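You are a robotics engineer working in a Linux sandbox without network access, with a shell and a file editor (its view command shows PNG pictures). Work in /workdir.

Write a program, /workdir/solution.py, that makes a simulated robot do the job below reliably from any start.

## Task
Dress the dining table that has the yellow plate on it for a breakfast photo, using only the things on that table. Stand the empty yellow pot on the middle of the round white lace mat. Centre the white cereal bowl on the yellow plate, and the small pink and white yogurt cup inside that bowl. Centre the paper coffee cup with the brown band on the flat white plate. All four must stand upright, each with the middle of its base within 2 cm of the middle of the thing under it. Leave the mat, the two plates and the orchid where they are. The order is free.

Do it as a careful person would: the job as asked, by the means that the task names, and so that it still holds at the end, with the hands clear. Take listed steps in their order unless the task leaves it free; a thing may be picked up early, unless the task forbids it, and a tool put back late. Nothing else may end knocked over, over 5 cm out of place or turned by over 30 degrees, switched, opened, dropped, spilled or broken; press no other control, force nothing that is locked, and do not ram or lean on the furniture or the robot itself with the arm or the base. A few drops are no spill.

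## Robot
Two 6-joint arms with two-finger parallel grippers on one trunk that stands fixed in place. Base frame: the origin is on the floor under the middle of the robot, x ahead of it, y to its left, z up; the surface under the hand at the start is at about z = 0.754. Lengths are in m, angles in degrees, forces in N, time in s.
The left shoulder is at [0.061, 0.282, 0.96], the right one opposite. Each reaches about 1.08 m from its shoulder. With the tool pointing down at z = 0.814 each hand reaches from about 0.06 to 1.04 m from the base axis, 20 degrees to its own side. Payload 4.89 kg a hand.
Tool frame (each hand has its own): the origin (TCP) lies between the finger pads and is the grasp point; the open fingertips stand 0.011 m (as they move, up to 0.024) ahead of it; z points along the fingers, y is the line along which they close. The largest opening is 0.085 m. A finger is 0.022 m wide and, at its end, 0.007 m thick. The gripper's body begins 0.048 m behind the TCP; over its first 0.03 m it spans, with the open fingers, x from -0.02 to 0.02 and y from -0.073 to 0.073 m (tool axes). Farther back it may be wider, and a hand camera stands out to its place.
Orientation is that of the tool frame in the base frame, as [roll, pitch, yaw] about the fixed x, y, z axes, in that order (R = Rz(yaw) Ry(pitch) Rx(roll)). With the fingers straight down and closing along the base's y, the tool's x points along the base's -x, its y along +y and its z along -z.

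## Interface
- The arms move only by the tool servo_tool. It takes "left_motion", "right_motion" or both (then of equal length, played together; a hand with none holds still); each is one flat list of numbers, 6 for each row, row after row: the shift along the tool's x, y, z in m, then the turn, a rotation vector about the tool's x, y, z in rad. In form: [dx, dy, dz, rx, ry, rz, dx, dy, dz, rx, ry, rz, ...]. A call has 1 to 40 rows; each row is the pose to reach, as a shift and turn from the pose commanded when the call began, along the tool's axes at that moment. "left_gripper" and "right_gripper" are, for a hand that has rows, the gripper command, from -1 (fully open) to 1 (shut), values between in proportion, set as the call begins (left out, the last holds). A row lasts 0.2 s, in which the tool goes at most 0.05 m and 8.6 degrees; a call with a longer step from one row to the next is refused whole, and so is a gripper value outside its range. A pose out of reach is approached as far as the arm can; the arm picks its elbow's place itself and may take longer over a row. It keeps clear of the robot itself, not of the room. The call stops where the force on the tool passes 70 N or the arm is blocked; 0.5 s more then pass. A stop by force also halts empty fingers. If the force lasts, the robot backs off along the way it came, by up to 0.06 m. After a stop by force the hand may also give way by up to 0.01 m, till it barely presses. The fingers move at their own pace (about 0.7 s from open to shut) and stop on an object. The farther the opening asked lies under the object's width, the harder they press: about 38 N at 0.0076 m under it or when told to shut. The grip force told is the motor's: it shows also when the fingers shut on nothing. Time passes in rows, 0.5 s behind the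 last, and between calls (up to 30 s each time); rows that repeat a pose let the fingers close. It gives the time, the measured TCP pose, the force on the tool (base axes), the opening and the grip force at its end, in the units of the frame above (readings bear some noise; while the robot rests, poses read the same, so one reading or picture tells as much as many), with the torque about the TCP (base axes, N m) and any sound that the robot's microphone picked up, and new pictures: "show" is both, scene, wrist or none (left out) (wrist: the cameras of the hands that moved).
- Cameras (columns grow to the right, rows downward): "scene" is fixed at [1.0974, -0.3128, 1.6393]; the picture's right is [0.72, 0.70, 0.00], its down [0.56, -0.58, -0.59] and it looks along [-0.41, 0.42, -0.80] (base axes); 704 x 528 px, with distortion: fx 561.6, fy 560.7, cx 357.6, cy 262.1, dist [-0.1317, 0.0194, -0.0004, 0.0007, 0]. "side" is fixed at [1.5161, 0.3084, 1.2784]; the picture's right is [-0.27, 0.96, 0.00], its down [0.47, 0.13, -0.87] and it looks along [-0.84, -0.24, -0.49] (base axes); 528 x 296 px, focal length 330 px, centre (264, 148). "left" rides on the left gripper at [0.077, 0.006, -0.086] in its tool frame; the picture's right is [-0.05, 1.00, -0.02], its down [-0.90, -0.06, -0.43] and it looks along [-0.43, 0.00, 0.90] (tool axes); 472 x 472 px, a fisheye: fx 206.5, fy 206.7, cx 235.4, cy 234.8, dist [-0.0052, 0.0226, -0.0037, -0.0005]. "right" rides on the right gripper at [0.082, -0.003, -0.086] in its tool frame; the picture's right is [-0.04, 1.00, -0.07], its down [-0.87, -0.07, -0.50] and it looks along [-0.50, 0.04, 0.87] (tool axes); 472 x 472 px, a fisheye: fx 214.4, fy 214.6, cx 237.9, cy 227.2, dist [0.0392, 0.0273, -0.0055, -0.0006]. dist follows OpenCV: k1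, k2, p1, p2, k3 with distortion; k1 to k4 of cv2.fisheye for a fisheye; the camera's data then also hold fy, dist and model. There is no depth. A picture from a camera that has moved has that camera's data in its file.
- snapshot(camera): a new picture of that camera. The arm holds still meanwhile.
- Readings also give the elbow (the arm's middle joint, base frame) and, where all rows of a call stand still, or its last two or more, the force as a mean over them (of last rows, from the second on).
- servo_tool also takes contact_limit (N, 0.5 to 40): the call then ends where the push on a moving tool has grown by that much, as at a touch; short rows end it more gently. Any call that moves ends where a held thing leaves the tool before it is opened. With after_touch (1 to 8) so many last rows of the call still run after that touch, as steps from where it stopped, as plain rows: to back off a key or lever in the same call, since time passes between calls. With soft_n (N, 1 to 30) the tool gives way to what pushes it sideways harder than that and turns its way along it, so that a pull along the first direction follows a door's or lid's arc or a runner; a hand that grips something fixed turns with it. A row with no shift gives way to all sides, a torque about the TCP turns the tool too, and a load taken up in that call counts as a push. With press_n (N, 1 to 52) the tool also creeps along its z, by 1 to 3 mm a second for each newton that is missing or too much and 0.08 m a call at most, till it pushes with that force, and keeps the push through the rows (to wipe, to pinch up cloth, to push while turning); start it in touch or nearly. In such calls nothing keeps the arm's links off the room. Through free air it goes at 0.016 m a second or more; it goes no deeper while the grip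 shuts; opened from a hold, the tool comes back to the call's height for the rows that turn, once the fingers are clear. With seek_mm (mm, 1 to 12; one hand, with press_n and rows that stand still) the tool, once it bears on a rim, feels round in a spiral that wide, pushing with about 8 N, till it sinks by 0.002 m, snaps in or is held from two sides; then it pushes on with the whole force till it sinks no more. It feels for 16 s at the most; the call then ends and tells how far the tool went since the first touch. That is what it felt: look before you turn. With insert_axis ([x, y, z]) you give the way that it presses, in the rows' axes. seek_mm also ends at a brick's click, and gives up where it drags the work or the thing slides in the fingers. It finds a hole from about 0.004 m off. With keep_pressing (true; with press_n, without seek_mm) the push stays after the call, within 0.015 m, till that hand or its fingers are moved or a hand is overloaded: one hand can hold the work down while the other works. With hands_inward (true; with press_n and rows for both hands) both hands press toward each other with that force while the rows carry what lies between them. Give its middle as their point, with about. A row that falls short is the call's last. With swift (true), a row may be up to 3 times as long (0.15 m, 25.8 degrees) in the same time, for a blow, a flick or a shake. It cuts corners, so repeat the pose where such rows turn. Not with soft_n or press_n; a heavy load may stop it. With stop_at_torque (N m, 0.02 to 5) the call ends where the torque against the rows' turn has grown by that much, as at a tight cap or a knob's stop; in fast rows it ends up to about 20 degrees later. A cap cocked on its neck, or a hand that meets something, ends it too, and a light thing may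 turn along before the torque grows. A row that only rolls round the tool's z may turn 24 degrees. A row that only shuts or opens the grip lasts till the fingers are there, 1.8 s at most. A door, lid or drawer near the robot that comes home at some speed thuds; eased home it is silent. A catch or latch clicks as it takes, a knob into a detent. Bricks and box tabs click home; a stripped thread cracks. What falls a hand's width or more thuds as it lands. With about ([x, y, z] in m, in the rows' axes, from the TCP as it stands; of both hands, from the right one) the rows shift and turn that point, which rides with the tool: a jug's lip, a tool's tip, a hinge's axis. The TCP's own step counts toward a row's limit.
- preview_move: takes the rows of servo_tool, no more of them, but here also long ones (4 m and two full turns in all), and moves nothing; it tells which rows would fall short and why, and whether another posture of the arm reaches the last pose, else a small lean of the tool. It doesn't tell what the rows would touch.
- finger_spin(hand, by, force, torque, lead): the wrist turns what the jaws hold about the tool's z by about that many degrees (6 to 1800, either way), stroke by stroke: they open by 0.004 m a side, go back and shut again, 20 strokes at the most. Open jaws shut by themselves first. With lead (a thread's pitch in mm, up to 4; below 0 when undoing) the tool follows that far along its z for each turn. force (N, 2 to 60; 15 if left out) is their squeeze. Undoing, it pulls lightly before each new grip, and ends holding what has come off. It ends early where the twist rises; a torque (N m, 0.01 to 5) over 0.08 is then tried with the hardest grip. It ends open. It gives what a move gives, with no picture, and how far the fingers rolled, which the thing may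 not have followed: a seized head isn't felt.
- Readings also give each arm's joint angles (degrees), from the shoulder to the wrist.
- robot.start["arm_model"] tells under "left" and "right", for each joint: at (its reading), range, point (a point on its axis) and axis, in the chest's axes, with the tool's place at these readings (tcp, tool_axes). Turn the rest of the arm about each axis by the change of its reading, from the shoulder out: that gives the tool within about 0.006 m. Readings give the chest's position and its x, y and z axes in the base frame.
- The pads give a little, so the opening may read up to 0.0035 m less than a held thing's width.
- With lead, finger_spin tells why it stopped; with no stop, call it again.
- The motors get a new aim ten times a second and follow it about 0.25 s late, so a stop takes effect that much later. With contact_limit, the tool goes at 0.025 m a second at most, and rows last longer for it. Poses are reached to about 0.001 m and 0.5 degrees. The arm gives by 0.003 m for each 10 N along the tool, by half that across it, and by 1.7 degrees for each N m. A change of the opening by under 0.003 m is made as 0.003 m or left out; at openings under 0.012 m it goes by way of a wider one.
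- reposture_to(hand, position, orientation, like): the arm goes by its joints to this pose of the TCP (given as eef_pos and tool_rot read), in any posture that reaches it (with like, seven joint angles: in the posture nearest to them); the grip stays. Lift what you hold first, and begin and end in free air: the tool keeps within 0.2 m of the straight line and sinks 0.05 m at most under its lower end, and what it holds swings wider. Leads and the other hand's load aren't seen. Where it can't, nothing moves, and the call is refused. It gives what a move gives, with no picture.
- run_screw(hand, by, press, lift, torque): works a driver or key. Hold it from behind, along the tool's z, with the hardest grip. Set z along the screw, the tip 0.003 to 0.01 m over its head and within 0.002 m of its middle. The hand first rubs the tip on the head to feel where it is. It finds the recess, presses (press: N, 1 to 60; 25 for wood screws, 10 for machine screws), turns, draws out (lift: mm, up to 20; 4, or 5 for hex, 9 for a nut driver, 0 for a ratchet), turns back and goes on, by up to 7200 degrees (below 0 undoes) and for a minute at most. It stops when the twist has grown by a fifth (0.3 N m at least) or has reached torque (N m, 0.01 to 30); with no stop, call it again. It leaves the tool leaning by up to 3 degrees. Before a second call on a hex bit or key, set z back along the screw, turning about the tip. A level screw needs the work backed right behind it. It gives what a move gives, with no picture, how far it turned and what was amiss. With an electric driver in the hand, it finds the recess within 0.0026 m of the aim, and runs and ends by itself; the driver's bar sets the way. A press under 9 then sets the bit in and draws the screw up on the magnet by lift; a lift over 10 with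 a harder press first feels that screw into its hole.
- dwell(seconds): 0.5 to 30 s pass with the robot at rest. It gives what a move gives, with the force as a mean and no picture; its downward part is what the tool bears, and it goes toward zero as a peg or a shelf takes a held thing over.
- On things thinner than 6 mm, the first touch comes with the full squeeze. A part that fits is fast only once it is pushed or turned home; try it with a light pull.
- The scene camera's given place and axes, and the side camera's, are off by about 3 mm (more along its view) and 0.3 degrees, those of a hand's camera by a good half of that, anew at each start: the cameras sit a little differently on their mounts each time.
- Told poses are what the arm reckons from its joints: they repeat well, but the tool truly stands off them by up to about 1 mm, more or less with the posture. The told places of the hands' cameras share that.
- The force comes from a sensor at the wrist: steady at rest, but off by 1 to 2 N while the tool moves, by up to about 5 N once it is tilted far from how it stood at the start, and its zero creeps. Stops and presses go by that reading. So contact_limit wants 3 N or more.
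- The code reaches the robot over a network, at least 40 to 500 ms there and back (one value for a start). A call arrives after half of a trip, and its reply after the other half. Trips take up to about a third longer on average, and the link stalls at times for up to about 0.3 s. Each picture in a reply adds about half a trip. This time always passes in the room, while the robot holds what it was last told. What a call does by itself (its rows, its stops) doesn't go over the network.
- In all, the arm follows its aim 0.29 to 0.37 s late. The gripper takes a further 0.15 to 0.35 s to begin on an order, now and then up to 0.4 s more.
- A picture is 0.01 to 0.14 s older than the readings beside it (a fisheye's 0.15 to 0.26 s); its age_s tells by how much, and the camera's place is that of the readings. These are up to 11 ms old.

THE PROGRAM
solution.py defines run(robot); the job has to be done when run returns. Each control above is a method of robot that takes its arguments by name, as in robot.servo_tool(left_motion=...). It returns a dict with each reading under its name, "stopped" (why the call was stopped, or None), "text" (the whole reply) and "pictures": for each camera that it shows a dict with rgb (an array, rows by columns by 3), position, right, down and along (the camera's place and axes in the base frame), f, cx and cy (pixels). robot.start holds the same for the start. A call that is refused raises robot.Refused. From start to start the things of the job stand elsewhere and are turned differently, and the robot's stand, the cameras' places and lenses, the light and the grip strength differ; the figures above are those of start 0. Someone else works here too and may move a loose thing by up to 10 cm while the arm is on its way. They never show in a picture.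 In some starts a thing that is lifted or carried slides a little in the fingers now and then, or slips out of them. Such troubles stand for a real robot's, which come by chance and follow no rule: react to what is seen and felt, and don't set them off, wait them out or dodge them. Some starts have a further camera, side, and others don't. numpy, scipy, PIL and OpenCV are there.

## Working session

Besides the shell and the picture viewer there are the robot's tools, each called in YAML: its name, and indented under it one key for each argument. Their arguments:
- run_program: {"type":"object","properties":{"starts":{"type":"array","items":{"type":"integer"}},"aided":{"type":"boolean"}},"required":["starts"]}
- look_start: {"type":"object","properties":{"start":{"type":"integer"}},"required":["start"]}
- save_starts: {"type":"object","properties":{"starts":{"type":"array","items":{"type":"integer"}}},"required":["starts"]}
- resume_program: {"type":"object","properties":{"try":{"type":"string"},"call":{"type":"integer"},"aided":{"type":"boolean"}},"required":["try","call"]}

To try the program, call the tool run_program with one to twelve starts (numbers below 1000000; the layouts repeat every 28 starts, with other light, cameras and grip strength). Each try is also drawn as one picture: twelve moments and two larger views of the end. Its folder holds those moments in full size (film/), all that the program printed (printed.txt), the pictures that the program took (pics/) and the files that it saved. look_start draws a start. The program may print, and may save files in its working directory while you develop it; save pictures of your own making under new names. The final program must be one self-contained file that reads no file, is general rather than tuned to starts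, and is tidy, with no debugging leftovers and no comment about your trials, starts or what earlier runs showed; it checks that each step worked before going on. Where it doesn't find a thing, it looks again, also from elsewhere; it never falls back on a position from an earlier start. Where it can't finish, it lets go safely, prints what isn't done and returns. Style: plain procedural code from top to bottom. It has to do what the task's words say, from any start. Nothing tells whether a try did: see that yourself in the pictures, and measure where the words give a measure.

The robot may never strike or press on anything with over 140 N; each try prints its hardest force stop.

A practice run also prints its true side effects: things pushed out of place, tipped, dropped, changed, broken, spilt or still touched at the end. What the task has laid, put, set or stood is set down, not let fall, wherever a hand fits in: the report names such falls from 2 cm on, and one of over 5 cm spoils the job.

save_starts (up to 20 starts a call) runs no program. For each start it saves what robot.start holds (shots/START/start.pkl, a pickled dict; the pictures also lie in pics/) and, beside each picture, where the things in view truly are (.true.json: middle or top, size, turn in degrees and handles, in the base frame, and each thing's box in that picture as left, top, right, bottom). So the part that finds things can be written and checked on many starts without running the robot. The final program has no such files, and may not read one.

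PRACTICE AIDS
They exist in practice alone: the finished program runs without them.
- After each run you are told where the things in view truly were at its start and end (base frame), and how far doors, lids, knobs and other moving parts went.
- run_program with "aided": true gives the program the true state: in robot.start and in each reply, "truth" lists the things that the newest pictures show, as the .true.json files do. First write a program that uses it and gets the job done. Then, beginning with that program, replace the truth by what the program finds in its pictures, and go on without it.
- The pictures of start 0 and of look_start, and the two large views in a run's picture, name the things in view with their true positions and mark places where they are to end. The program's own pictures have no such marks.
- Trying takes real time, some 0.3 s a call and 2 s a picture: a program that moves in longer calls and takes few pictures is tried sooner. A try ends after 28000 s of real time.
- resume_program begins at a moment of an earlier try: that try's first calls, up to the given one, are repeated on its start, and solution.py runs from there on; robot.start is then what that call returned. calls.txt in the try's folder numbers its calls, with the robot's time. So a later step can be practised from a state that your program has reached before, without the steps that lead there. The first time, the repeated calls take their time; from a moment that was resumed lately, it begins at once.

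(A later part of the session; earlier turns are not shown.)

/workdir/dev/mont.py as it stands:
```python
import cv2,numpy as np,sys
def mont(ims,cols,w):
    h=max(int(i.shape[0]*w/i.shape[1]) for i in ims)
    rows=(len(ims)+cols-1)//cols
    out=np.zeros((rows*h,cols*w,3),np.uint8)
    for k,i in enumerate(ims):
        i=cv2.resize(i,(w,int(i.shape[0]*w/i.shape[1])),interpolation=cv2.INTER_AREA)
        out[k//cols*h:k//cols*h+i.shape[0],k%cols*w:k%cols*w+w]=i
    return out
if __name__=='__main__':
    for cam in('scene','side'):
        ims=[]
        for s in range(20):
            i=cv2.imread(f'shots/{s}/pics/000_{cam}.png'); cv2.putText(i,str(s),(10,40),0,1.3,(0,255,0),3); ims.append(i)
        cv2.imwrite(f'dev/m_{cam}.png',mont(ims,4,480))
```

View /workdir/dev/m_scene.png

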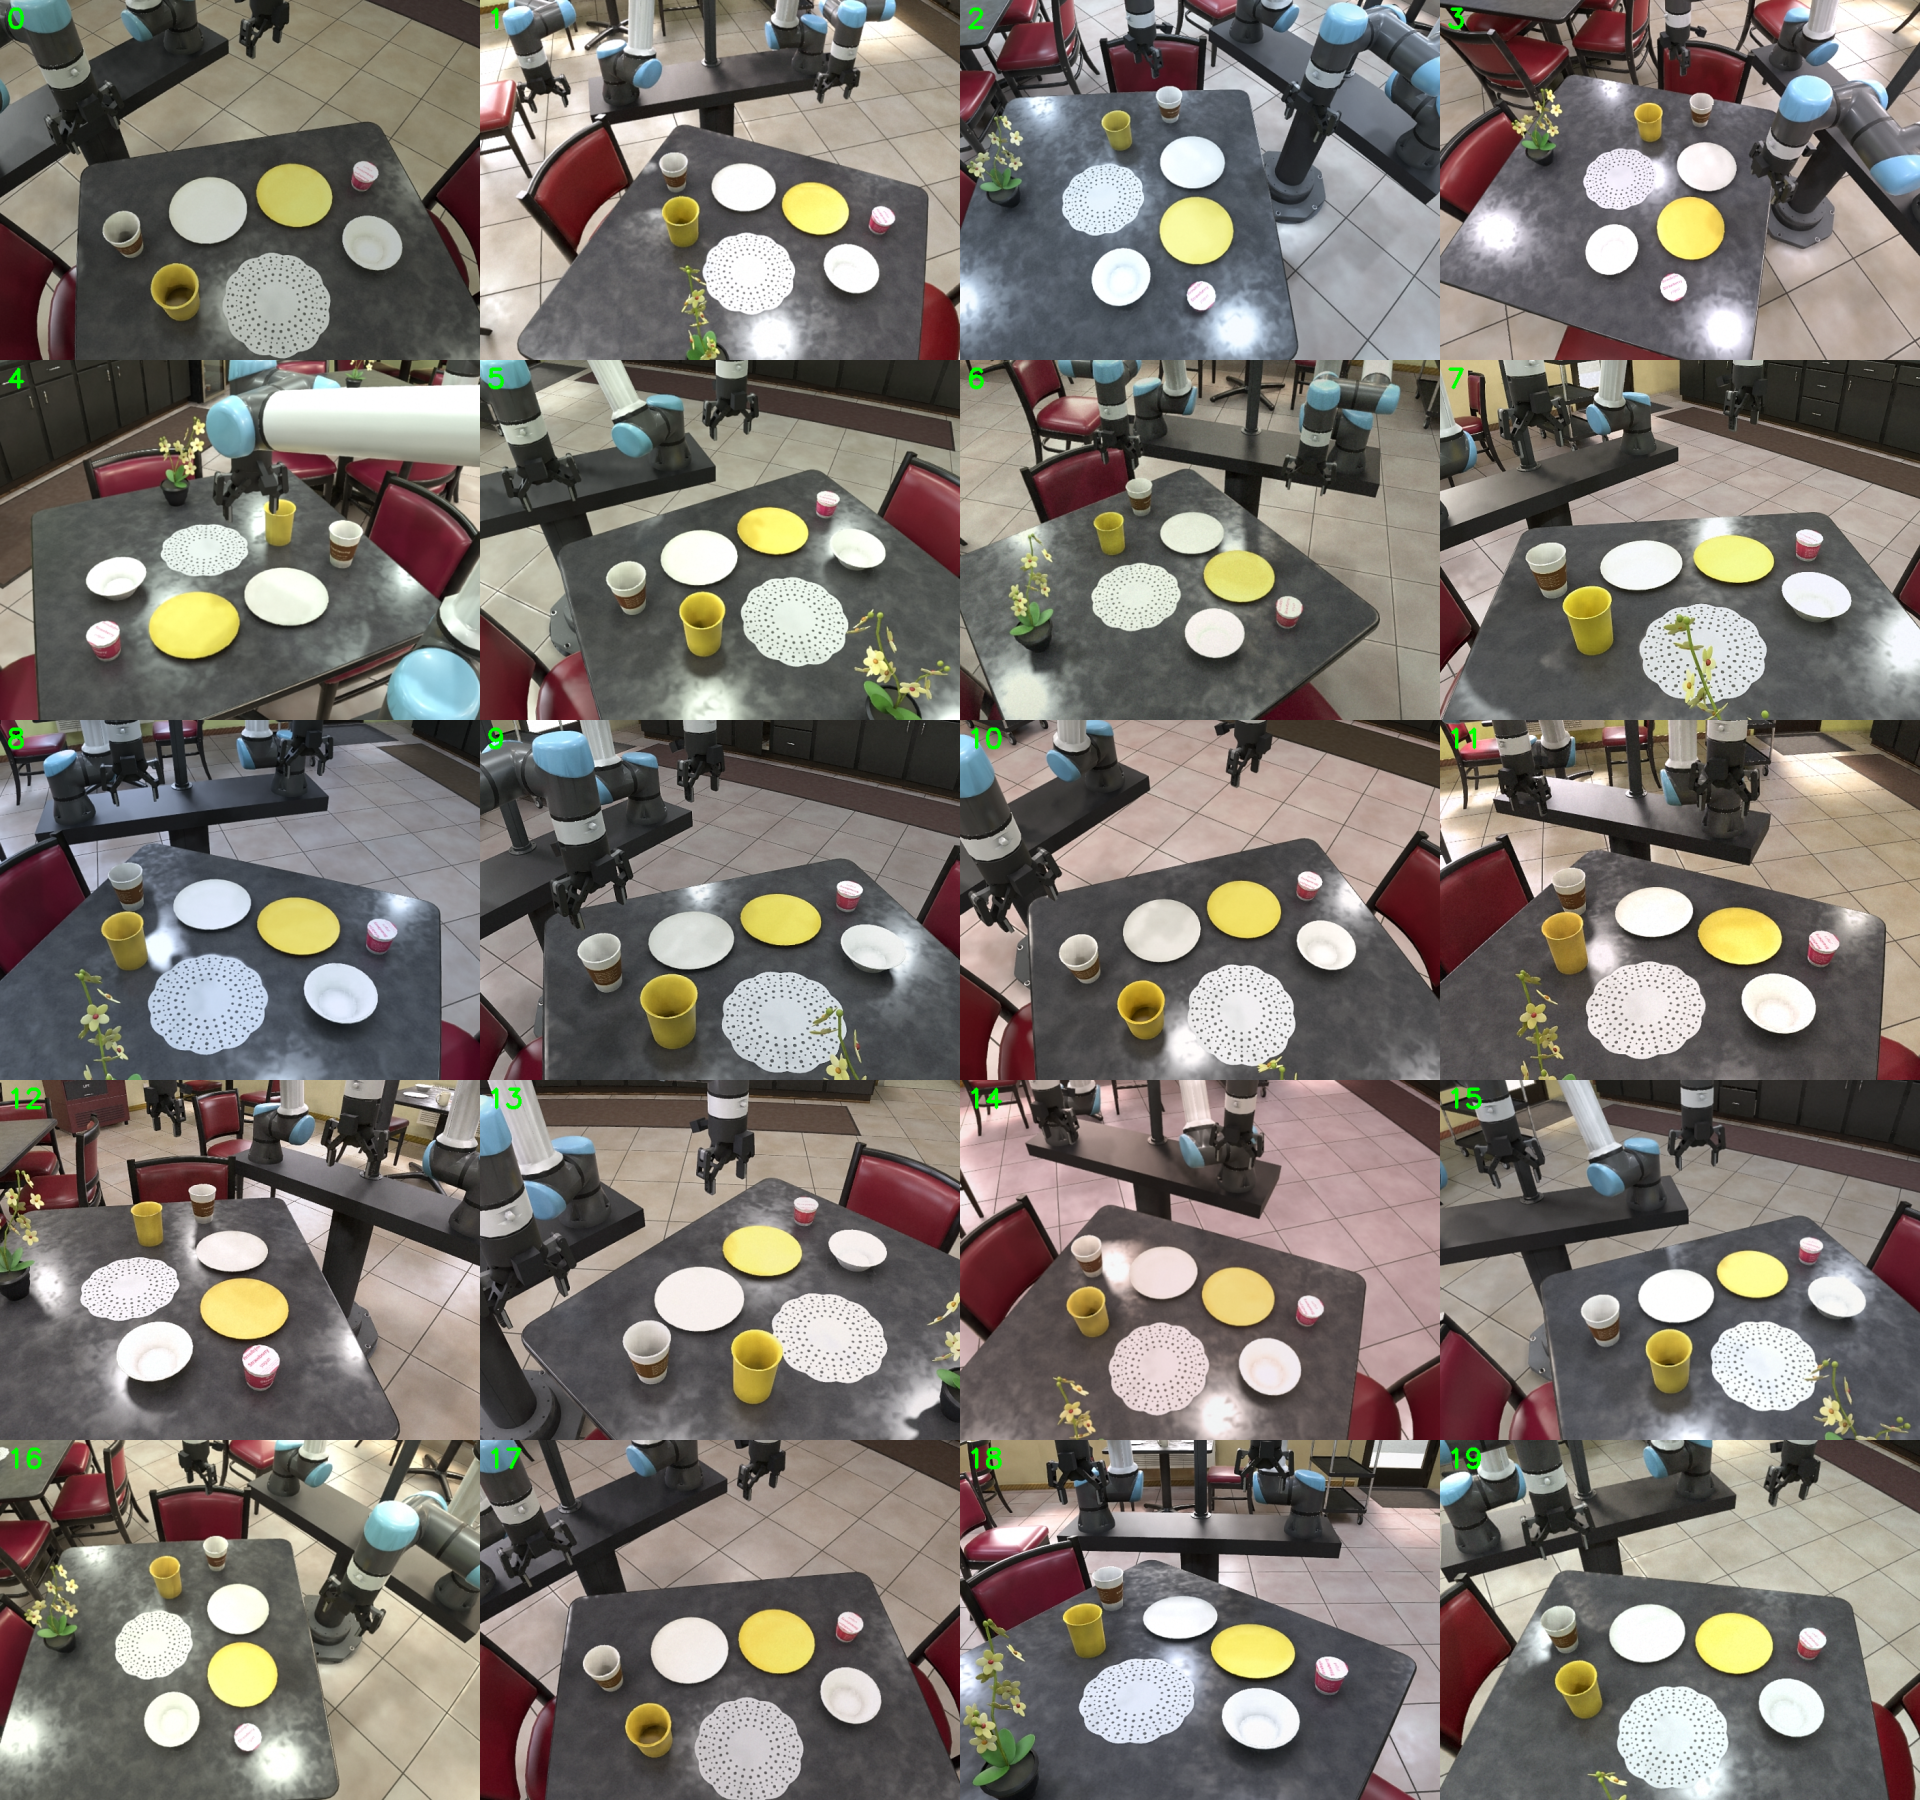

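```bash
cd /workdir; cat > /tmp/b.py <<'E'
import json,cv2,numpy as np,sys
sys.path.insert(0,'dev')
from mont import mont
ims=[]
for name in ['short crock','paper coffee cup','yogurt cup','cereal bowl','breakfast plate']:
    c=[]
    for s in range(20):
        for cam in('side','scene','left','right'):
            for t in json.load(open(f'shots/{s}/pics/000_{cam}.true.json'))['things']:
                if t['name']==name:
                    b=t['box']; c.append((b[2]-b[0],s,cam,b))
    pick=sorted([x for x in c if x[2]=='side'])[::-1][:3]+sorted([x for x in c if x[2]!='side'])[::-1][:2]
    for w,s,cam,b in pick:
        i=cv2.imread(f'shots/{s}/pics/000_{cam}.png')
        m=max(b[2]-b[0],b[3]-b[1])*1.15
        p=cv2.getRectSubPix(i,(int(m),int(m)),((b[0]+b[2])/2,(b[1]+b[3])/2))
        p=cv2.resize(p,(280,280),interpolation=cv2.INTER_CUBIC); cv2.putText(p,f'{s}{cam}',(2,14),0,.5,(0,255,0),1); ims.append(p)
cv2.imwrite('dev/v.png',mont(ims,5,280))
E
python3 /tmp/b.py
```

```text
Traceback (most recent call last):
  File "/tmp/b.py", line 11, in <module>
    b=t['box']; c.append((b[2]-b[0],s,cam,b))
      ~^^^^^^^
KeyError: 'box'
```

View /workdir/dev/v.png

```text
The path /workdir/dev/v.png does not exist. Please provide a valid path.
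```

save_starts:
  starts: [20,21,22,23,24,25,26,27,28,29,30,31,32,33,34,35,36,37,38,39]

```text
shots/20: start.pkl, pics/000_scene.true.json, pics/000_right.true.json, pics/000_left.true.json, pics/000_side.true.json
shots/21: start.pkl, pics/000_scene.true.json, pics/000_right.true.json, pics/000_left.true.json, pics/000_side.true.json
shots/22: start.pkl, pics/000_scene.true.json, pics/000_right.true.json, pics/000_left.true.json, pics/000_side.true.json
shots/23: start.pkl, pics/000_scene.true.json, pics/000_right.true.json, pics/000_left.true.json, pics/000_side.true.json
shots/24: start.pkl, pics/000_scene.true.json, pics/000_right.true.json, pics/000_left.true.json, pics/000_side.true.json
shots/25: start.pkl, pics/000_scene.true.json, pics/000_right.true.json, pics/000_left.true.json, pics/000_side.true.json
shots/26: start.pkl, pics/000_scene.true.json, pics/000_right.true.json, pics/000_left.true.json, pics/000_side.true.json
shots/27: start.pkl, pics/000_scene.true.json, pics/000_right.true.json, pics/000_left.true.json, pics/000_side.true.json
shots/28: start.pkl, pics/000_scene.true.json, pics/000_right.true.json, pics/000_left.true.json, pics/000_side.true.json
shots/29: start.pkl, pics/000_scene.true.json, pics/000_right.true.json, pics/000_left.true.json, pics/000_side.true.json
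shots/30: start.pkl, pics/000_scene.true.json, pics/000_right.true.json, pics/000_left.true.json, pics/000_side.true.json
shots/31: start.pkl, pics/000_scene.true.json, pics/000_right.true.json, pics/000_left.true.json, pics/000_side.true.json
shots/32: start.pkl, pics/000_scene.true.json, pics/000_right.true.json, pics/000_left.true.json, pics/000_side.true.json
shots/33: start.pkl, pics/000_scene.true.json, pics/000_right.true.json, pics/000_left.true.json, pics/000_side.true.json
shots/34: start.pkl, pics/000_scene.true.json, pics/000_right.true.json, pics/000_left.true.json, pics/000_side.true.json
shots/35: start.pkl, pics/000_scene.true.json, pics/000_right.true.json, pics/000_left.true.json, pics/000_side.true.json
shots/36: start.pkl, pics/000_scene.true.json, pics/000_right.true.json, pics/000_left.true.json, pics/000_side.true.json
shots/37: start.pkl, pics/000_scene.true.json, pics/000_right.true.json, pics/000_left.true.json, pics/000_side.true.json
shots/38: start.pkl, pics/000_scene.true.json, pics/000_right.true.json, pics/000_left.true.json, pics/000_side.true.json
shots/39: start.pkl, pics/000_scene.true.json, pics/000_right.true.json, pics/000_left.true.json, pics/000_side.true.json
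```

```bash
cd /workdir; sed -i "s/if t\['name'\]==name:/if t['name']==name and 'box' in t:/" /tmp/b.py; python3 /tmp/b.py
cat > dev/common.py <<'E'
import json,glob,pickle,numpy as np
NAMES={'short crock':'pot','plastic lace doily':'mat','cereal bowl':'bowl','waffle plate':'yellow plate','yogurt cup':'yogurt','paper coffee cup':'cup','breakfast plate':'white plate'}
def truth(s):
    th={}
    for f in glob.glob(f'/workdir/shots/{s}/pics/*.true.json'):
        for t in json.load(open(f))['things']:
            th[NAMES.get(t['name'],t['name'])]=t
    return th
def start(s): return pickle.load(open(f'/workdir/shots/{s}/start.pkl','rb'))
E
cat > /tmp/c.py <<'E'
import sys; sys.path.insert(0,'dev')
from common import *
for s in range(40):
    th=truth(s); st=start(s)
    L=np.array([.06,.42]);R=L*[1,-1]
    print(s,list(st['pictures'])[3:],th['mat']['yaw'],th['mat']['foot_top_z'][0],' '.join(f"{n[:4]}:{np.linalg.norm(np.array(th[n]['centre'][:2])-L):.2f}/{np.linalg.norm(np.array(th[n]['centre'][:2])-R):.2f}" for n in sorted(th)),th['pot']['size'],th['bowl']['size'][0],th['cup']['size'][0],th['yogurt']['size'][0])
E
python3 /tmp/c.py
```

```text
0 ['side'] -175.0 0.754 bowl:0.99/1.15 cup:0.82/0.57 mat:1.01/0.96 pot:0.97/0.76 whit:0.72/0.73 yell:0.75/0.95 yogu:0.84/1.15 [0.101, 0.096, 0.121] 0.144 0.086 0.07
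1 ['side'] -180.0 0.758 bowl:1.04/1.11 cup:0.89/0.54 mat:1.07/0.93 pot:1.03/0.73 whit:0.78/0.69 yell:0.81/0.91 yogu:0.88/1.10 [0.102, 0.097, 0.119] 0.144 0.086 0.07
2 ['side'] -177.0 0.753 bowl:1.03/1.15 cup:0.86/0.57 mat:1.05/0.96 pot:1.01/0.76 whit:0.76/0.72 yell:0.80/0.95 yogu:0.88/1.14 [0.092, 0.087, 0.108] 0.144 0.086 0.07
3 ['side'] -180.0 0.76 bowl:1.02/1.11 cup:0.85/0.53 mat:1.04/0.92 pot:1.00/0.72 whit:0.75/0.69 yell:0.79/0.92 yogu:0.87/1.11 [0.1, 0.095, 0.113] 0.144 0.086 0.07
4 ['side'] -138.0 0.763 bowl:0.75/1.39 cup:0.59/0.84 mat:0.76/1.22 pot:0.72/1.04 whit:0.47/0.96 yell:0.51/1.17 yogu:0.62/1.35 [0.092, 0.088, 0.111] 0.144 0.086 0.07
5 ['side'] -137.0 0.748 bowl:0.71/1.33 cup:0.60/0.79 mat:0.73/1.17 pot:0.72/0.99 whit:0.46/0.90 yell:0.47/1.11 yogu:0.57/1.29 [0.093, 0.088, 0.12] 0.144 0.086 0.07
6 ['side'] -177.0 0.762 bowl:0.98/1.10 cup:0.83/0.52 mat:1.00/0.91 pot:0.97/0.71 whit:0.72/0.68 yell:0.75/0.91 yogu:0.82/1.10 [0.091, 0.086, 0.109] 0.144 0.086 0.07
7 ['side'] -180.0 0.759 bowl:1.04/1.13 cup:0.86/0.55 mat:1.06/0.94 pot:1.01/0.74 whit:0.77/0.70 yell:0.81/0.93 yogu:0.89/1.13 [0.092, 0.088, 0.11] 0.144 0.086 0.07
8 ['side'] -177.0 0.765 bowl:1.02/1.16 cup:0.84/0.58 mat:1.03/0.97 pot:0.99/0.77 whit:0.74/0.73 yell:0.78/0.96 yogu:0.86/1.15 [0.092, 0.087, 0.109] 0.144 0.086 0.07
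9 ['side'] -173.0 0.758 bowl:0.95/1.16 cup:0.77/0.58 mat:0.96/0.97 pot:0.92/0.76 whit:0.67/0.74 yell:0.71/0.97 yogu:0.80/1.17 [0.104, 0.099, 0.111] 0.144 0.086 0.07
10 ['side'] -175.0 0.759 bowl:1.01/1.21 cup:0.81/0.62 mat:1.02/1.01 pot:0.97/0.81 whit:0.72/0.78 yell:0.77/1.01 yogu:0.87/1.21 [0.098, 0.093, 0.114] 0.144 0.086 0.07
11 ['side'] -142.0 0.763 bowl:0.76/1.37 cup:0.60/0.81 mat:0.76/1.20 pot:0.73/1.01 whit:0.48/0.94 yell:0.52/1.15 yogu:0.63/1.34 [0.091, 0.087, 0.121] 0.144 0.086 0.07
12 ['side'] 179.0 0.749 bowl:1.03/1.10 cup:0.86/0.51 mat:1.05/0.90 pot:1.01/0.71 whit:0.76/0.67 yell:0.80/0.90 yogu:0.87/1.09 [0.092, 0.087, 0.11] 0.144 0.086 0.07
13 ['side'] -139.0 0.763 bowl:0.76/1.40 cup:0.57/0.84 mat:0.75/1.23 pot:0.71/1.04 whit:0.46/0.97 yell:0.52/1.19 yogu:0.64/1.37 [0.091, 0.087, 0.124] 0.144 0.086 0.07
14 ['side'] -139.0 0.763 bowl:0.76/1.36 cup:0.64/0.82 mat:0.78/1.20 pot:0.76/1.02 whit:0.51/0.93 yell:0.53/1.14 yogu:0.62/1.32 [0.098, 0.094, 0.109] 0.144 0.086 0.07
15 ['side'] -136.0 0.761 bowl:0.75/1.39 cup:0.61/0.85 mat:0.77/1.23 pot:0.74/1.06 whit:0.49/0.96 yell:0.52/1.17 yogu:0.61/1.34 [0.096, 0.091, 0.117] 0.144 0.086 0.07
16 ['side'] 178.0 0.751 bowl:1.06/1.12 cup:0.88/0.54 mat:1.07/0.93 pot:1.03/0.73 whit:0.78/0.69 yell:0.82/0.92 yogu:0.90/1.11 [0.102, 0.097, 0.122] 0.144 0.086 0.07
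17 ['side'] -175.0 0.764 bowl:1.02/1.16 cup:0.86/0.59 mat:1.04/0.98 pot:1.00/0.78 whit:0.76/0.73 yell:0.78/0.96 yogu:0.86/1.15 [0.098, 0.093, 0.111] 0.144 0.086 0.07
18 ['side'] -175.0 0.75 bowl:0.97/1.14 cup:0.81/0.55 mat:0.99/0.94 pot:0.95/0.74 whit:0.70/0.71 yell:0.73/0.94 yogu:0.81/1.13 [0.094, 0.089, 0.11] 0.144 0.086 0.07
19 ['side'] -174.0 0.756 bowl:1.00/1.16 cup:0.85/0.59 mat:1.03/0.97 pot:1.00/0.78 whit:0.75/0.73 yell:0.77/0.95 yogu:0.84/1.15 [0.091, 0.087, 0.12] 0.144 0.086 0.07
20 ['side'] 179.0 0.762 bowl:1.02/1.13 cup:0.84/0.54 mat:1.03/0.93 pot:0.99/0.73 whit:0.74/0.70 yell:0.79/0.93 yogu:0.87/1.13 [0.091, 0.086, 0.118] 0.144 0.086 0.07
21 ['side'] -136.0 0.746 bowl:0.76/1.39 cup:0.61/0.85 mat:0.77/1.24 pot:0.74/1.06 whit:0.49/0.97 yell:0.52/1.17 yogu:0.62/1.35 [0.097, 0.092, 0.109] 0.144 0.086 0.07
22 ['side'] 178.0 0.757 bowl:1.05/1.11 cup:0.87/0.53 mat:1.07/0.92 pot:1.02/0.72 whit:0.78/0.69 yell:0.82/0.92 yogu:0.90/1.11 [0.094, 0.089, 0.108] 0.144 0.086 0.07
23 ['side'] -176.0 0.754 bowl:1.02/1.16 cup:0.86/0.58 mat:1.04/0.97 pot:1.00/0.77 whit:0.76/0.73 yell:0.79/0.95 yogu:0.87/1.15 [0.093, 0.088, 0.122] 0.144 0.086 0.07
24 ['side'] -176.0 0.748 bowl:0.98/1.14 cup:0.81/0.56 mat:0.99/0.95 pot:0.95/0.75 whit:0.71/0.72 yell:0.74/0.95 yogu:0.82/1.14 [0.091, 0.086, 0.118] 0.144 0.086 0.07
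25 ['side'] -173.0 0.76 bowl:1.00/1.17 cup:0.85/0.60 mat:1.03/0.99 pot:0.99/0.79 whit:0.74/0.75 yell:0.77/0.97 yogu:0.85/1.16 [0.1, 0.095, 0.114] 0.144 0.086 0.07
26 ['side'] 179.0 0.762 bowl:1.04/1.15 cup:0.84/0.57 mat:1.05/0.96 pot:1.00/0.75 whit:0.76/0.73 yell:0.81/0.96 yogu:0.90/1.15 [0.094, 0.089, 0.116] 0.144 0.086 0.07
27 ['side'] 179.0 0.762 bowl:1.03/1.14 cup:0.84/0.55 mat:1.04/0.94 pot:0.99/0.74 whit:0.75/0.71 yell:0.80/0.94 yogu:0.88/1.14 [0.091, 0.087, 0.108] 0.144 0.086 0.07
28 ['side'] -175.0 0.754 bowl:0.99/1.15 cup:0.82/0.57 mat:1.01/0.96 pot:0.97/0.76 whit:0.72/0.73 yell:0.75/0.95 yogu:0.84/1.15 [0.101, 0.096, 0.121] 0.144 0.086 0.07
29 ['side'] -180.0 0.758 bowl:1.04/1.11 cup:0.89/0.54 mat:1.07/0.93 pot:1.03/0.73 whit:0.78/0.69 yell:0.81/0.91 yogu:0.88/1.10 [0.102, 0.097, 0.119] 0.144 0.086 0.07
30 ['side'] -177.0 0.753 bowl:1.03/1.15 cup:0.86/0.57 mat:1.05/0.96 pot:1.01/0.76 whit:0.76/0.72 yell:0.80/0.95 yogu:0.88/1.14 [0.092, 0.087, 0.108] 0.144 0.086 0.07
31 ['side'] -180.0 0.76 bowl:1.02/1.11 cup:0.85/0.53 mat:1.04/0.92 pot:1.00/0.72 whit:0.75/0.69 yell:0.79/0.92 yogu:0.87/1.11 [0.1, 0.095, 0.113] 0.144 0.086 0.07
32 ['side'] -138.0 0.763 bowl:0.75/1.39 cup:0.59/0.84 mat:0.76/1.22 pot:0.72/1.04 whit:0.47/0.96 yell:0.51/1.17 yogu:0.62/1.35 [0.092, 0.088, 0.111] 0.144 0.086 0.07
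33 ['side'] -137.0 0.748 bowl:0.71/1.33 cup:0.60/0.79 mat:0.73/1.17 pot:0.72/0.99 whit:0.46/0.90 yell:0.47/1.11 yogu:0.57/1.29 [0.093, 0.088, 0.12] 0.144 0.086 0.07
34 ['side'] -177.0 0.762 bowl:0.98/1.10 cup:0.83/0.52 mat:1.00/0.91 pot:0.97/0.71 whit:0.72/0.68 yell:0.75/0.91 yogu:0.82/1.10 [0.091, 0.086, 0.109] 0.144 0.086 0.07
35 ['side'] -180.0 0.759 bowl:1.04/1.13 cup:0.86/0.55 mat:1.06/0.94 pot:1.01/0.74 whit:0.77/0.70 yell:0.81/0.93 yogu:0.89/1.13 [0.092, 0.088, 0.11] 0.144 0.086 0.07
36 ['side'] -177.0 0.765 bowl:1.02/1.16 cup:0.84/0.58 mat:1.03/0.97 pot:0.99/0.77 whit:0.74/0.73 yell:0.78/0.96 yogu:0.86/1.15 [0.092, 0.087, 0.109] 0.144 0.086 0.07
37 ['side'] -173.0 0.758 bowl:0.95/1.16 cup:0.77/0.58 mat:0.96/0.97 pot:0.92/0.76 whit:0.67/0.74 yell:0.71/0.97 yogu:0.80/1.17 [0.104, 0.099, 0.111] 0.144 0.086 0.07
38 ['side'] -175.0 0.759 bowl:1.01/1.21 cup:0.81/0.62 mat:1.02/1.01 pot:0.97/0.81 whit:0.72/0.78 yell:0.77/1.01 yogu:0.87/1.21 [0.098, 0.093, 0.114] 0.144 0.086 0.07
39 ['side'] -142.0 0.763 bowl:0.76/1.37 cup:0.60/0.81 mat:0.76/1.20 pot:0.73/1.01 whit:0.48/0.94 yell:0.52/1.15 yogu:0.63/1.34 [0.091, 0.087, 0.121] 0.144 0.086 0.07
```

View /workdir/dev/v.png

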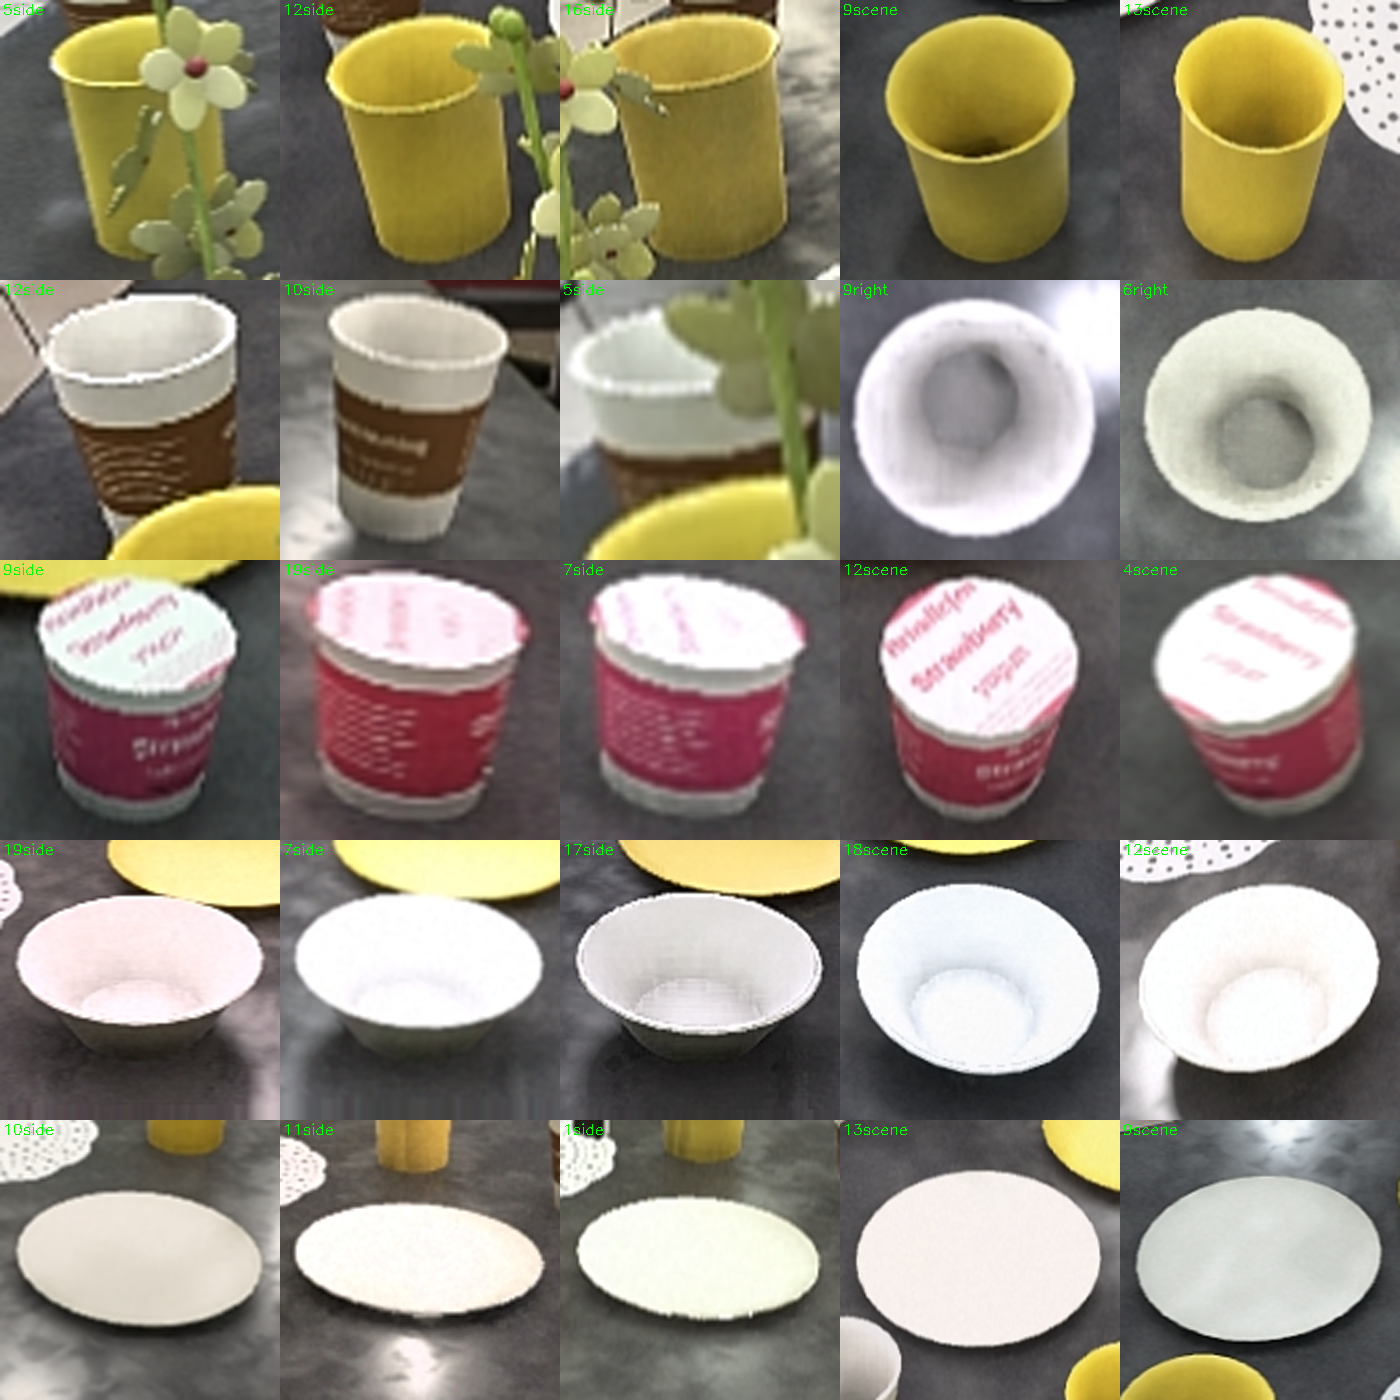

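```bash
cd /workdir; cat > solution.py <<'E'
import numpy as np, pickle
from scipy.spatial.transform import Rotation
UP=np.array([0,0,1.])
S={}
NAMES={'short crock':'pot','plastic lace doily':'mat','cereal bowl':'bowl','waffle plate':'yellow plate','yogurt cup':'yogurt','paper coffee cup':'cup','breakfast plate':'white plate'}
T={}
LOG=[]
def note(r,tag=''):
    S.update(r)
    for t in r.get('truth',[]) if isinstance(r.get('truth',[]),list) else r['truth']['things']:
        T[NAMES.get(t['name'],t['name'])]=t
    if r.get('pictures'): LOG.append((tag,r))
    return r
def pose(h): return np.array(S[h+'_eef_pos']),Rotation.from_euler('xyz',S[h+'_tool_rot'],degrees=True).as_matrix()
def move(robot,h,p,R,step=.03,turn=7,tag='',**kw):
    p0,R0=pose(h)
    d=R0.T@(p-p0); w=Rotation.from_matrix(R0.T@R).as_rotvec()
    n=max(2,int(np.ceil(max(np.linalg.norm(d)/step,np.degrees(np.linalg.norm(w))/turn))))
    n=min(n,40)
    rows=[float(v) for k in range(1,n+1) for v in np.r_[d,w]*k/n]
    r=note(robot.servo_tool(**{h+'_motion':rows},**kw),tag)
    print(tag,'err',np.round((pose(h)[0]-p)*1000,1),r['stopped'],'F',r[h+'_force'],'M',r[h+'_wrist_torque'],'op',r[h+'_opening'],r[h+'_grip_force'],r[h+'_joint angles'],r['clock'])
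    return r
def grip(robot,h,w,**kw):
    r=note(robot.servo_tool(**{h+'_motion':[0.]*18,h+'_gripper':1-2*w/.085},**kw),'grip')
    print('grip',w,r['stopped'],'F',r[h+'_force'],'M',r[h+'_wrist_torque'],'op',r[h+'_opening'],r[h+'_grip_force'],r['clock'])
def frame(az,lean,pitch,flip):
    a,b,g=np.radians([az,lean,pitch])
    u=np.array([np.cos(a),np.sin(a),0]); t=np.cross(UP,u)
    z0=-np.cos(b)*UP-np.sin(b)*u; y=(np.cos(b)*u-np.sin(b)*UP)*flip
    z=np.cos(g)*z0+np.sin(g)*t
    return u,np.c_[np.cross(y,z),y,z]
def tell(n): print('   TRUE',n,{k:T[n].get(k) for k in('centre','tilt','yaw','foot_top_z')})
def job(robot,h,n,dest,az,lean,pitch,flip,rad,depth,op,floor,lift,widths):
    tell(n)
    u,R=frame(az,lean,pitch,flip)
    c=np.array(T[n]['centre']); top=T[n]['foot_top_z'][1]
    g=np.r_[c[:2],top-depth]+u*rad
    p0,R0=pose(h)
    grip(robot,h,op)
    move(robot,h,g-R[:,2]*.17,R,show='both',tag=n+' view')
    c=np.array(T[n]['centre']);g=np.r_[c[:2],top-depth]+u*rad
    move(robot,h,g-R[:,2]*.07,R,show='both',tag=n+' hover')
    c=np.array(T[n]['centre']);g=np.r_[c[:2],top-depth]+u*rad
    move(robot,h,g,R,step=.01,contact_limit=5,show='both',tag=n+' down')
    for w in widths: grip(robot,h,w)
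    r=move(robot,h,g,R,show='both',tag=n+' gripped'); tell(n)
    move(robot,h,g+UP*lift,R,step=.01,show='both',tag=n+' lift'); tell(n)
    print(note(robot.dwell(seconds=.6))[h+'_force'])
    d=np.array(T[dest]['centre'])-T[n]['centre']; d[2]=0
    move(robot,h,g+UP*lift+d,R,step=.015,show='both',tag=n+' over'); tell(n)
    r=move(robot,h,g+UP*(floor-.006)+d,R,step=.003,contact_limit=4,show='both',tag=n+' set'); tell(n)
    if n=='bowl': print(r['text'][:1500]); print(r.keys(), list(r['pictures']))
    grip(robot,h,op)
    move(robot,h,pose(h)[0]-R[:,2]*.1,R,step=.015,show='both',tag=n+' away'); tell(n); tell(dest)
    move(robot,h,p0,R0,tag='home')
def run(robot):
    note(robot.start,'start')
    print(robot.preview_move(left_motion=[-.2,0,0,0,0,0,-.6,0,0,0,0,0]))
    job(robot,'left','bowl','yellow plate',175,35,0,1,.064,.008,.035,.007,.035,[0])
    job(robot,'left','yogurt','bowl',-90,0,10,-1,0,.008,.085,.012,.075,[.072,.069,.066,.063,.060])
    job(robot,'right','pot','mat',-110,0,25,-1,.044,.008,.035,.001,.02,[0])
    job(robot,'right','cup','white plate',180,7,0,1,.040,.006,.035,.007,.03,[0])
    pickle.dump(LOG,open('log.pkl','wb'))
E
```

```text
(no output)
```

run_program:
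  starts: [0]
  aided: true

```text
start 0: the program ran to its end; ended at 144 s after 57 calls; force stops 0; side effects: none; picture: runs/003_start0/film.png
truly, at the start (base frame, m): short crock middle [0.794, -0.213, 0.815], turned -175.0 degrees; plastic lace doily middle [0.949, -0.054, 0.755], turned -175.0 degrees; cereal bowl middle [1.027, 0.209, 0.779], turned -175.0 degrees; waffle plate middle [0.783, 0.203, 0.762], turned -175.0 degrees; yogurt cup middle [0.895, 0.37, 0.785], turned -175.0 degrees; paper coffee cup middle [0.591, -0.21, 0.808], turned -175.0 degrees; breakfast plate middle [0.65, 0.004, 0.762], turned -175.0 degrees
truly, at the end (base frame, m): short crock middle [0.947, -0.057, 0.816], turned 177.0 degrees; plastic lace doily middle [0.949, -0.054, 0.755], turned -175.0 degrees; cereal bowl middle [0.781, 0.201, 0.783], turned -170.0 degrees; waffle plate middle [0.783, 0.203, 0.762], turned -175.0 degrees; yogurt cup middle [0.781, 0.201, 0.793], turned -176.0 degrees; paper coffee cup middle [0.65, 0.004, 0.812], turned -175.0 degrees; breakfast plate middle [0.65, 0.004, 0.762], turned -175.0 degrees
2] None F [-1.4, 0.0, -0.4] M [0.0, -0.2, 0.0] op 0.0352 0.1 [13.9, 4.7, 0.0, 91.4, 96.2, 89.8, 14.0] 110.5
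   TRUE cup {'centre': [0.591, -0.21, 0.808], 'tilt': 0, 'yaw': -175.0, 'foot_top_z': [0.754, 0.863]}
grip 0.035 None F [-1.5, 0.2, -0.6] M [-0.04, -0.24, 0.0] op 0.0352 0.0 112.0
cup view err [-0.3 -0.2  0.7] None F [-1.1, 0.2, -0.4] M [-0.02, -0.15, 0.0] op 0.0352 0.1 [9.5, 0.2, 0.0, 109.2, 115.9, 91.1, -80.7] 115.5
cup hover err [ 0.7  0.4 -0.1] None F [-1.1, 0.5, -0.6] M [-0.08, -0.17, -0.01] op 0.0352 0.1 [9.2, 8.3, 0.0, 116.9, 132.2, 90.9, -80.9] 117.4
cup down err [-0.4 -0.3 -0.6] None F [-1.5, 0.4, -0.8] M [-0.06, -0.23, 0.0] op 0.0352 0.0 [9.2, 16.2, 0.0, 120.3, 143.7, 91.3, -81.0] 121.3
grip 0 None F [-1.2, 0.1, -0.2] M [-0.01, -0.24, 0.01] op 0.0064 36.9 123.7
cup gripped err [0.5 0.2 0.1] None F [-1.2, -1.1, 0.8] M [0.08, -0.3, 0.0] op 0.0064 36.6 [9.2, 16.3, 0.0, 119.8, 142.8, 91.3, -80.9] 125.0
   TRUE cup {'centre': [0.59, -0.21, 0.809], 'tilt': 0, 'yaw': -176.0, 'foot_top_z': [0.754, 0.863]}
cup lift err [-0.2 -0.1 -0.3] None F [-1.1, 0.0, -0.8] M [0.0, -0.16, -0.01] op 0.0064 36.3 [9.2, 13.1, 0.0, 118.2, 137.9, 91.2, -81.0] 126.7
   TRUE cup {'centre': [0.589, -0.21, 0.838], 'tilt': 1, 'yaw': -176.0, 'foot_top_z': [0.783, 0.893]}
[-1.1, 0.0, -0.9]
cup over err [-0.7 -0.1  1.1] None F [-1.1, 0.3, -0.4] M [-0.05, -0.15, 0.0] op 0.0064 36.2 [27.5, 31.7, 0.0, 89.8, 128.1, 93.0, -62.6] 132.1
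   TRUE cup {'centre': [0.65, 0.005, 0.84], 'tilt': 1, 'yaw': -176.0, 'foot_top_z': [0.785, 0.894]}
cup set err [-0.4 -0.3  2.9] stopped in row 11 (right hand): the force on the tool changed by as much as was asked; the commanded pose now lies on the row's line, as far along as the tool got F [-1.4, 0.4, -0.4] M [-0.08, -0.22, -0.01] op 0.0064 36.7 [27.6, 33.9, 0.0, 90.8, 131.0, 93.5, -62.6] 135.5
   TRUE cup {'centre': [0.65, 0.004, 0.813], 'tilt': 0, 'yaw': -176.0, 'foot_top_z': [0.758, 0.867]}
grip 0.035 None F [-1.3, 0.7, -0.5] M [-0.09, -0.19, -0.01] op 0.0347 0.0 137.6
cup away err [ 0.9  0.3 -0.5] None F [-0.8, -0.5, -0.5] M [0.07, -0.12, 0.01] op 0.0347 0.1 [28.1, 26.4, 0.0, 86.3, 119.0, 93.5, -62.1] 139.9
   TRUE cup {'centre': [0.65, 0.004, 0.812], 'tilt': 0, 'yaw': -175.0, 'foot_top_z': [0.758, 0.867]}
   TRUE white plate {'centre': [0.65, 0.004, 0.762], 'tilt': 0, 'yaw': -175.0, 'foot_top_z': [0.754, 0.77]}
home err [ 1.1 -0.5  1. ] None F [-1.4, 0.2, 0.0] M [-0.03, -0.21, 0.01] op 0.0347 0.0 [13.8, 4.9, 0.0, 90.9, 95.6, 89.7, 13.8] 143.7
```

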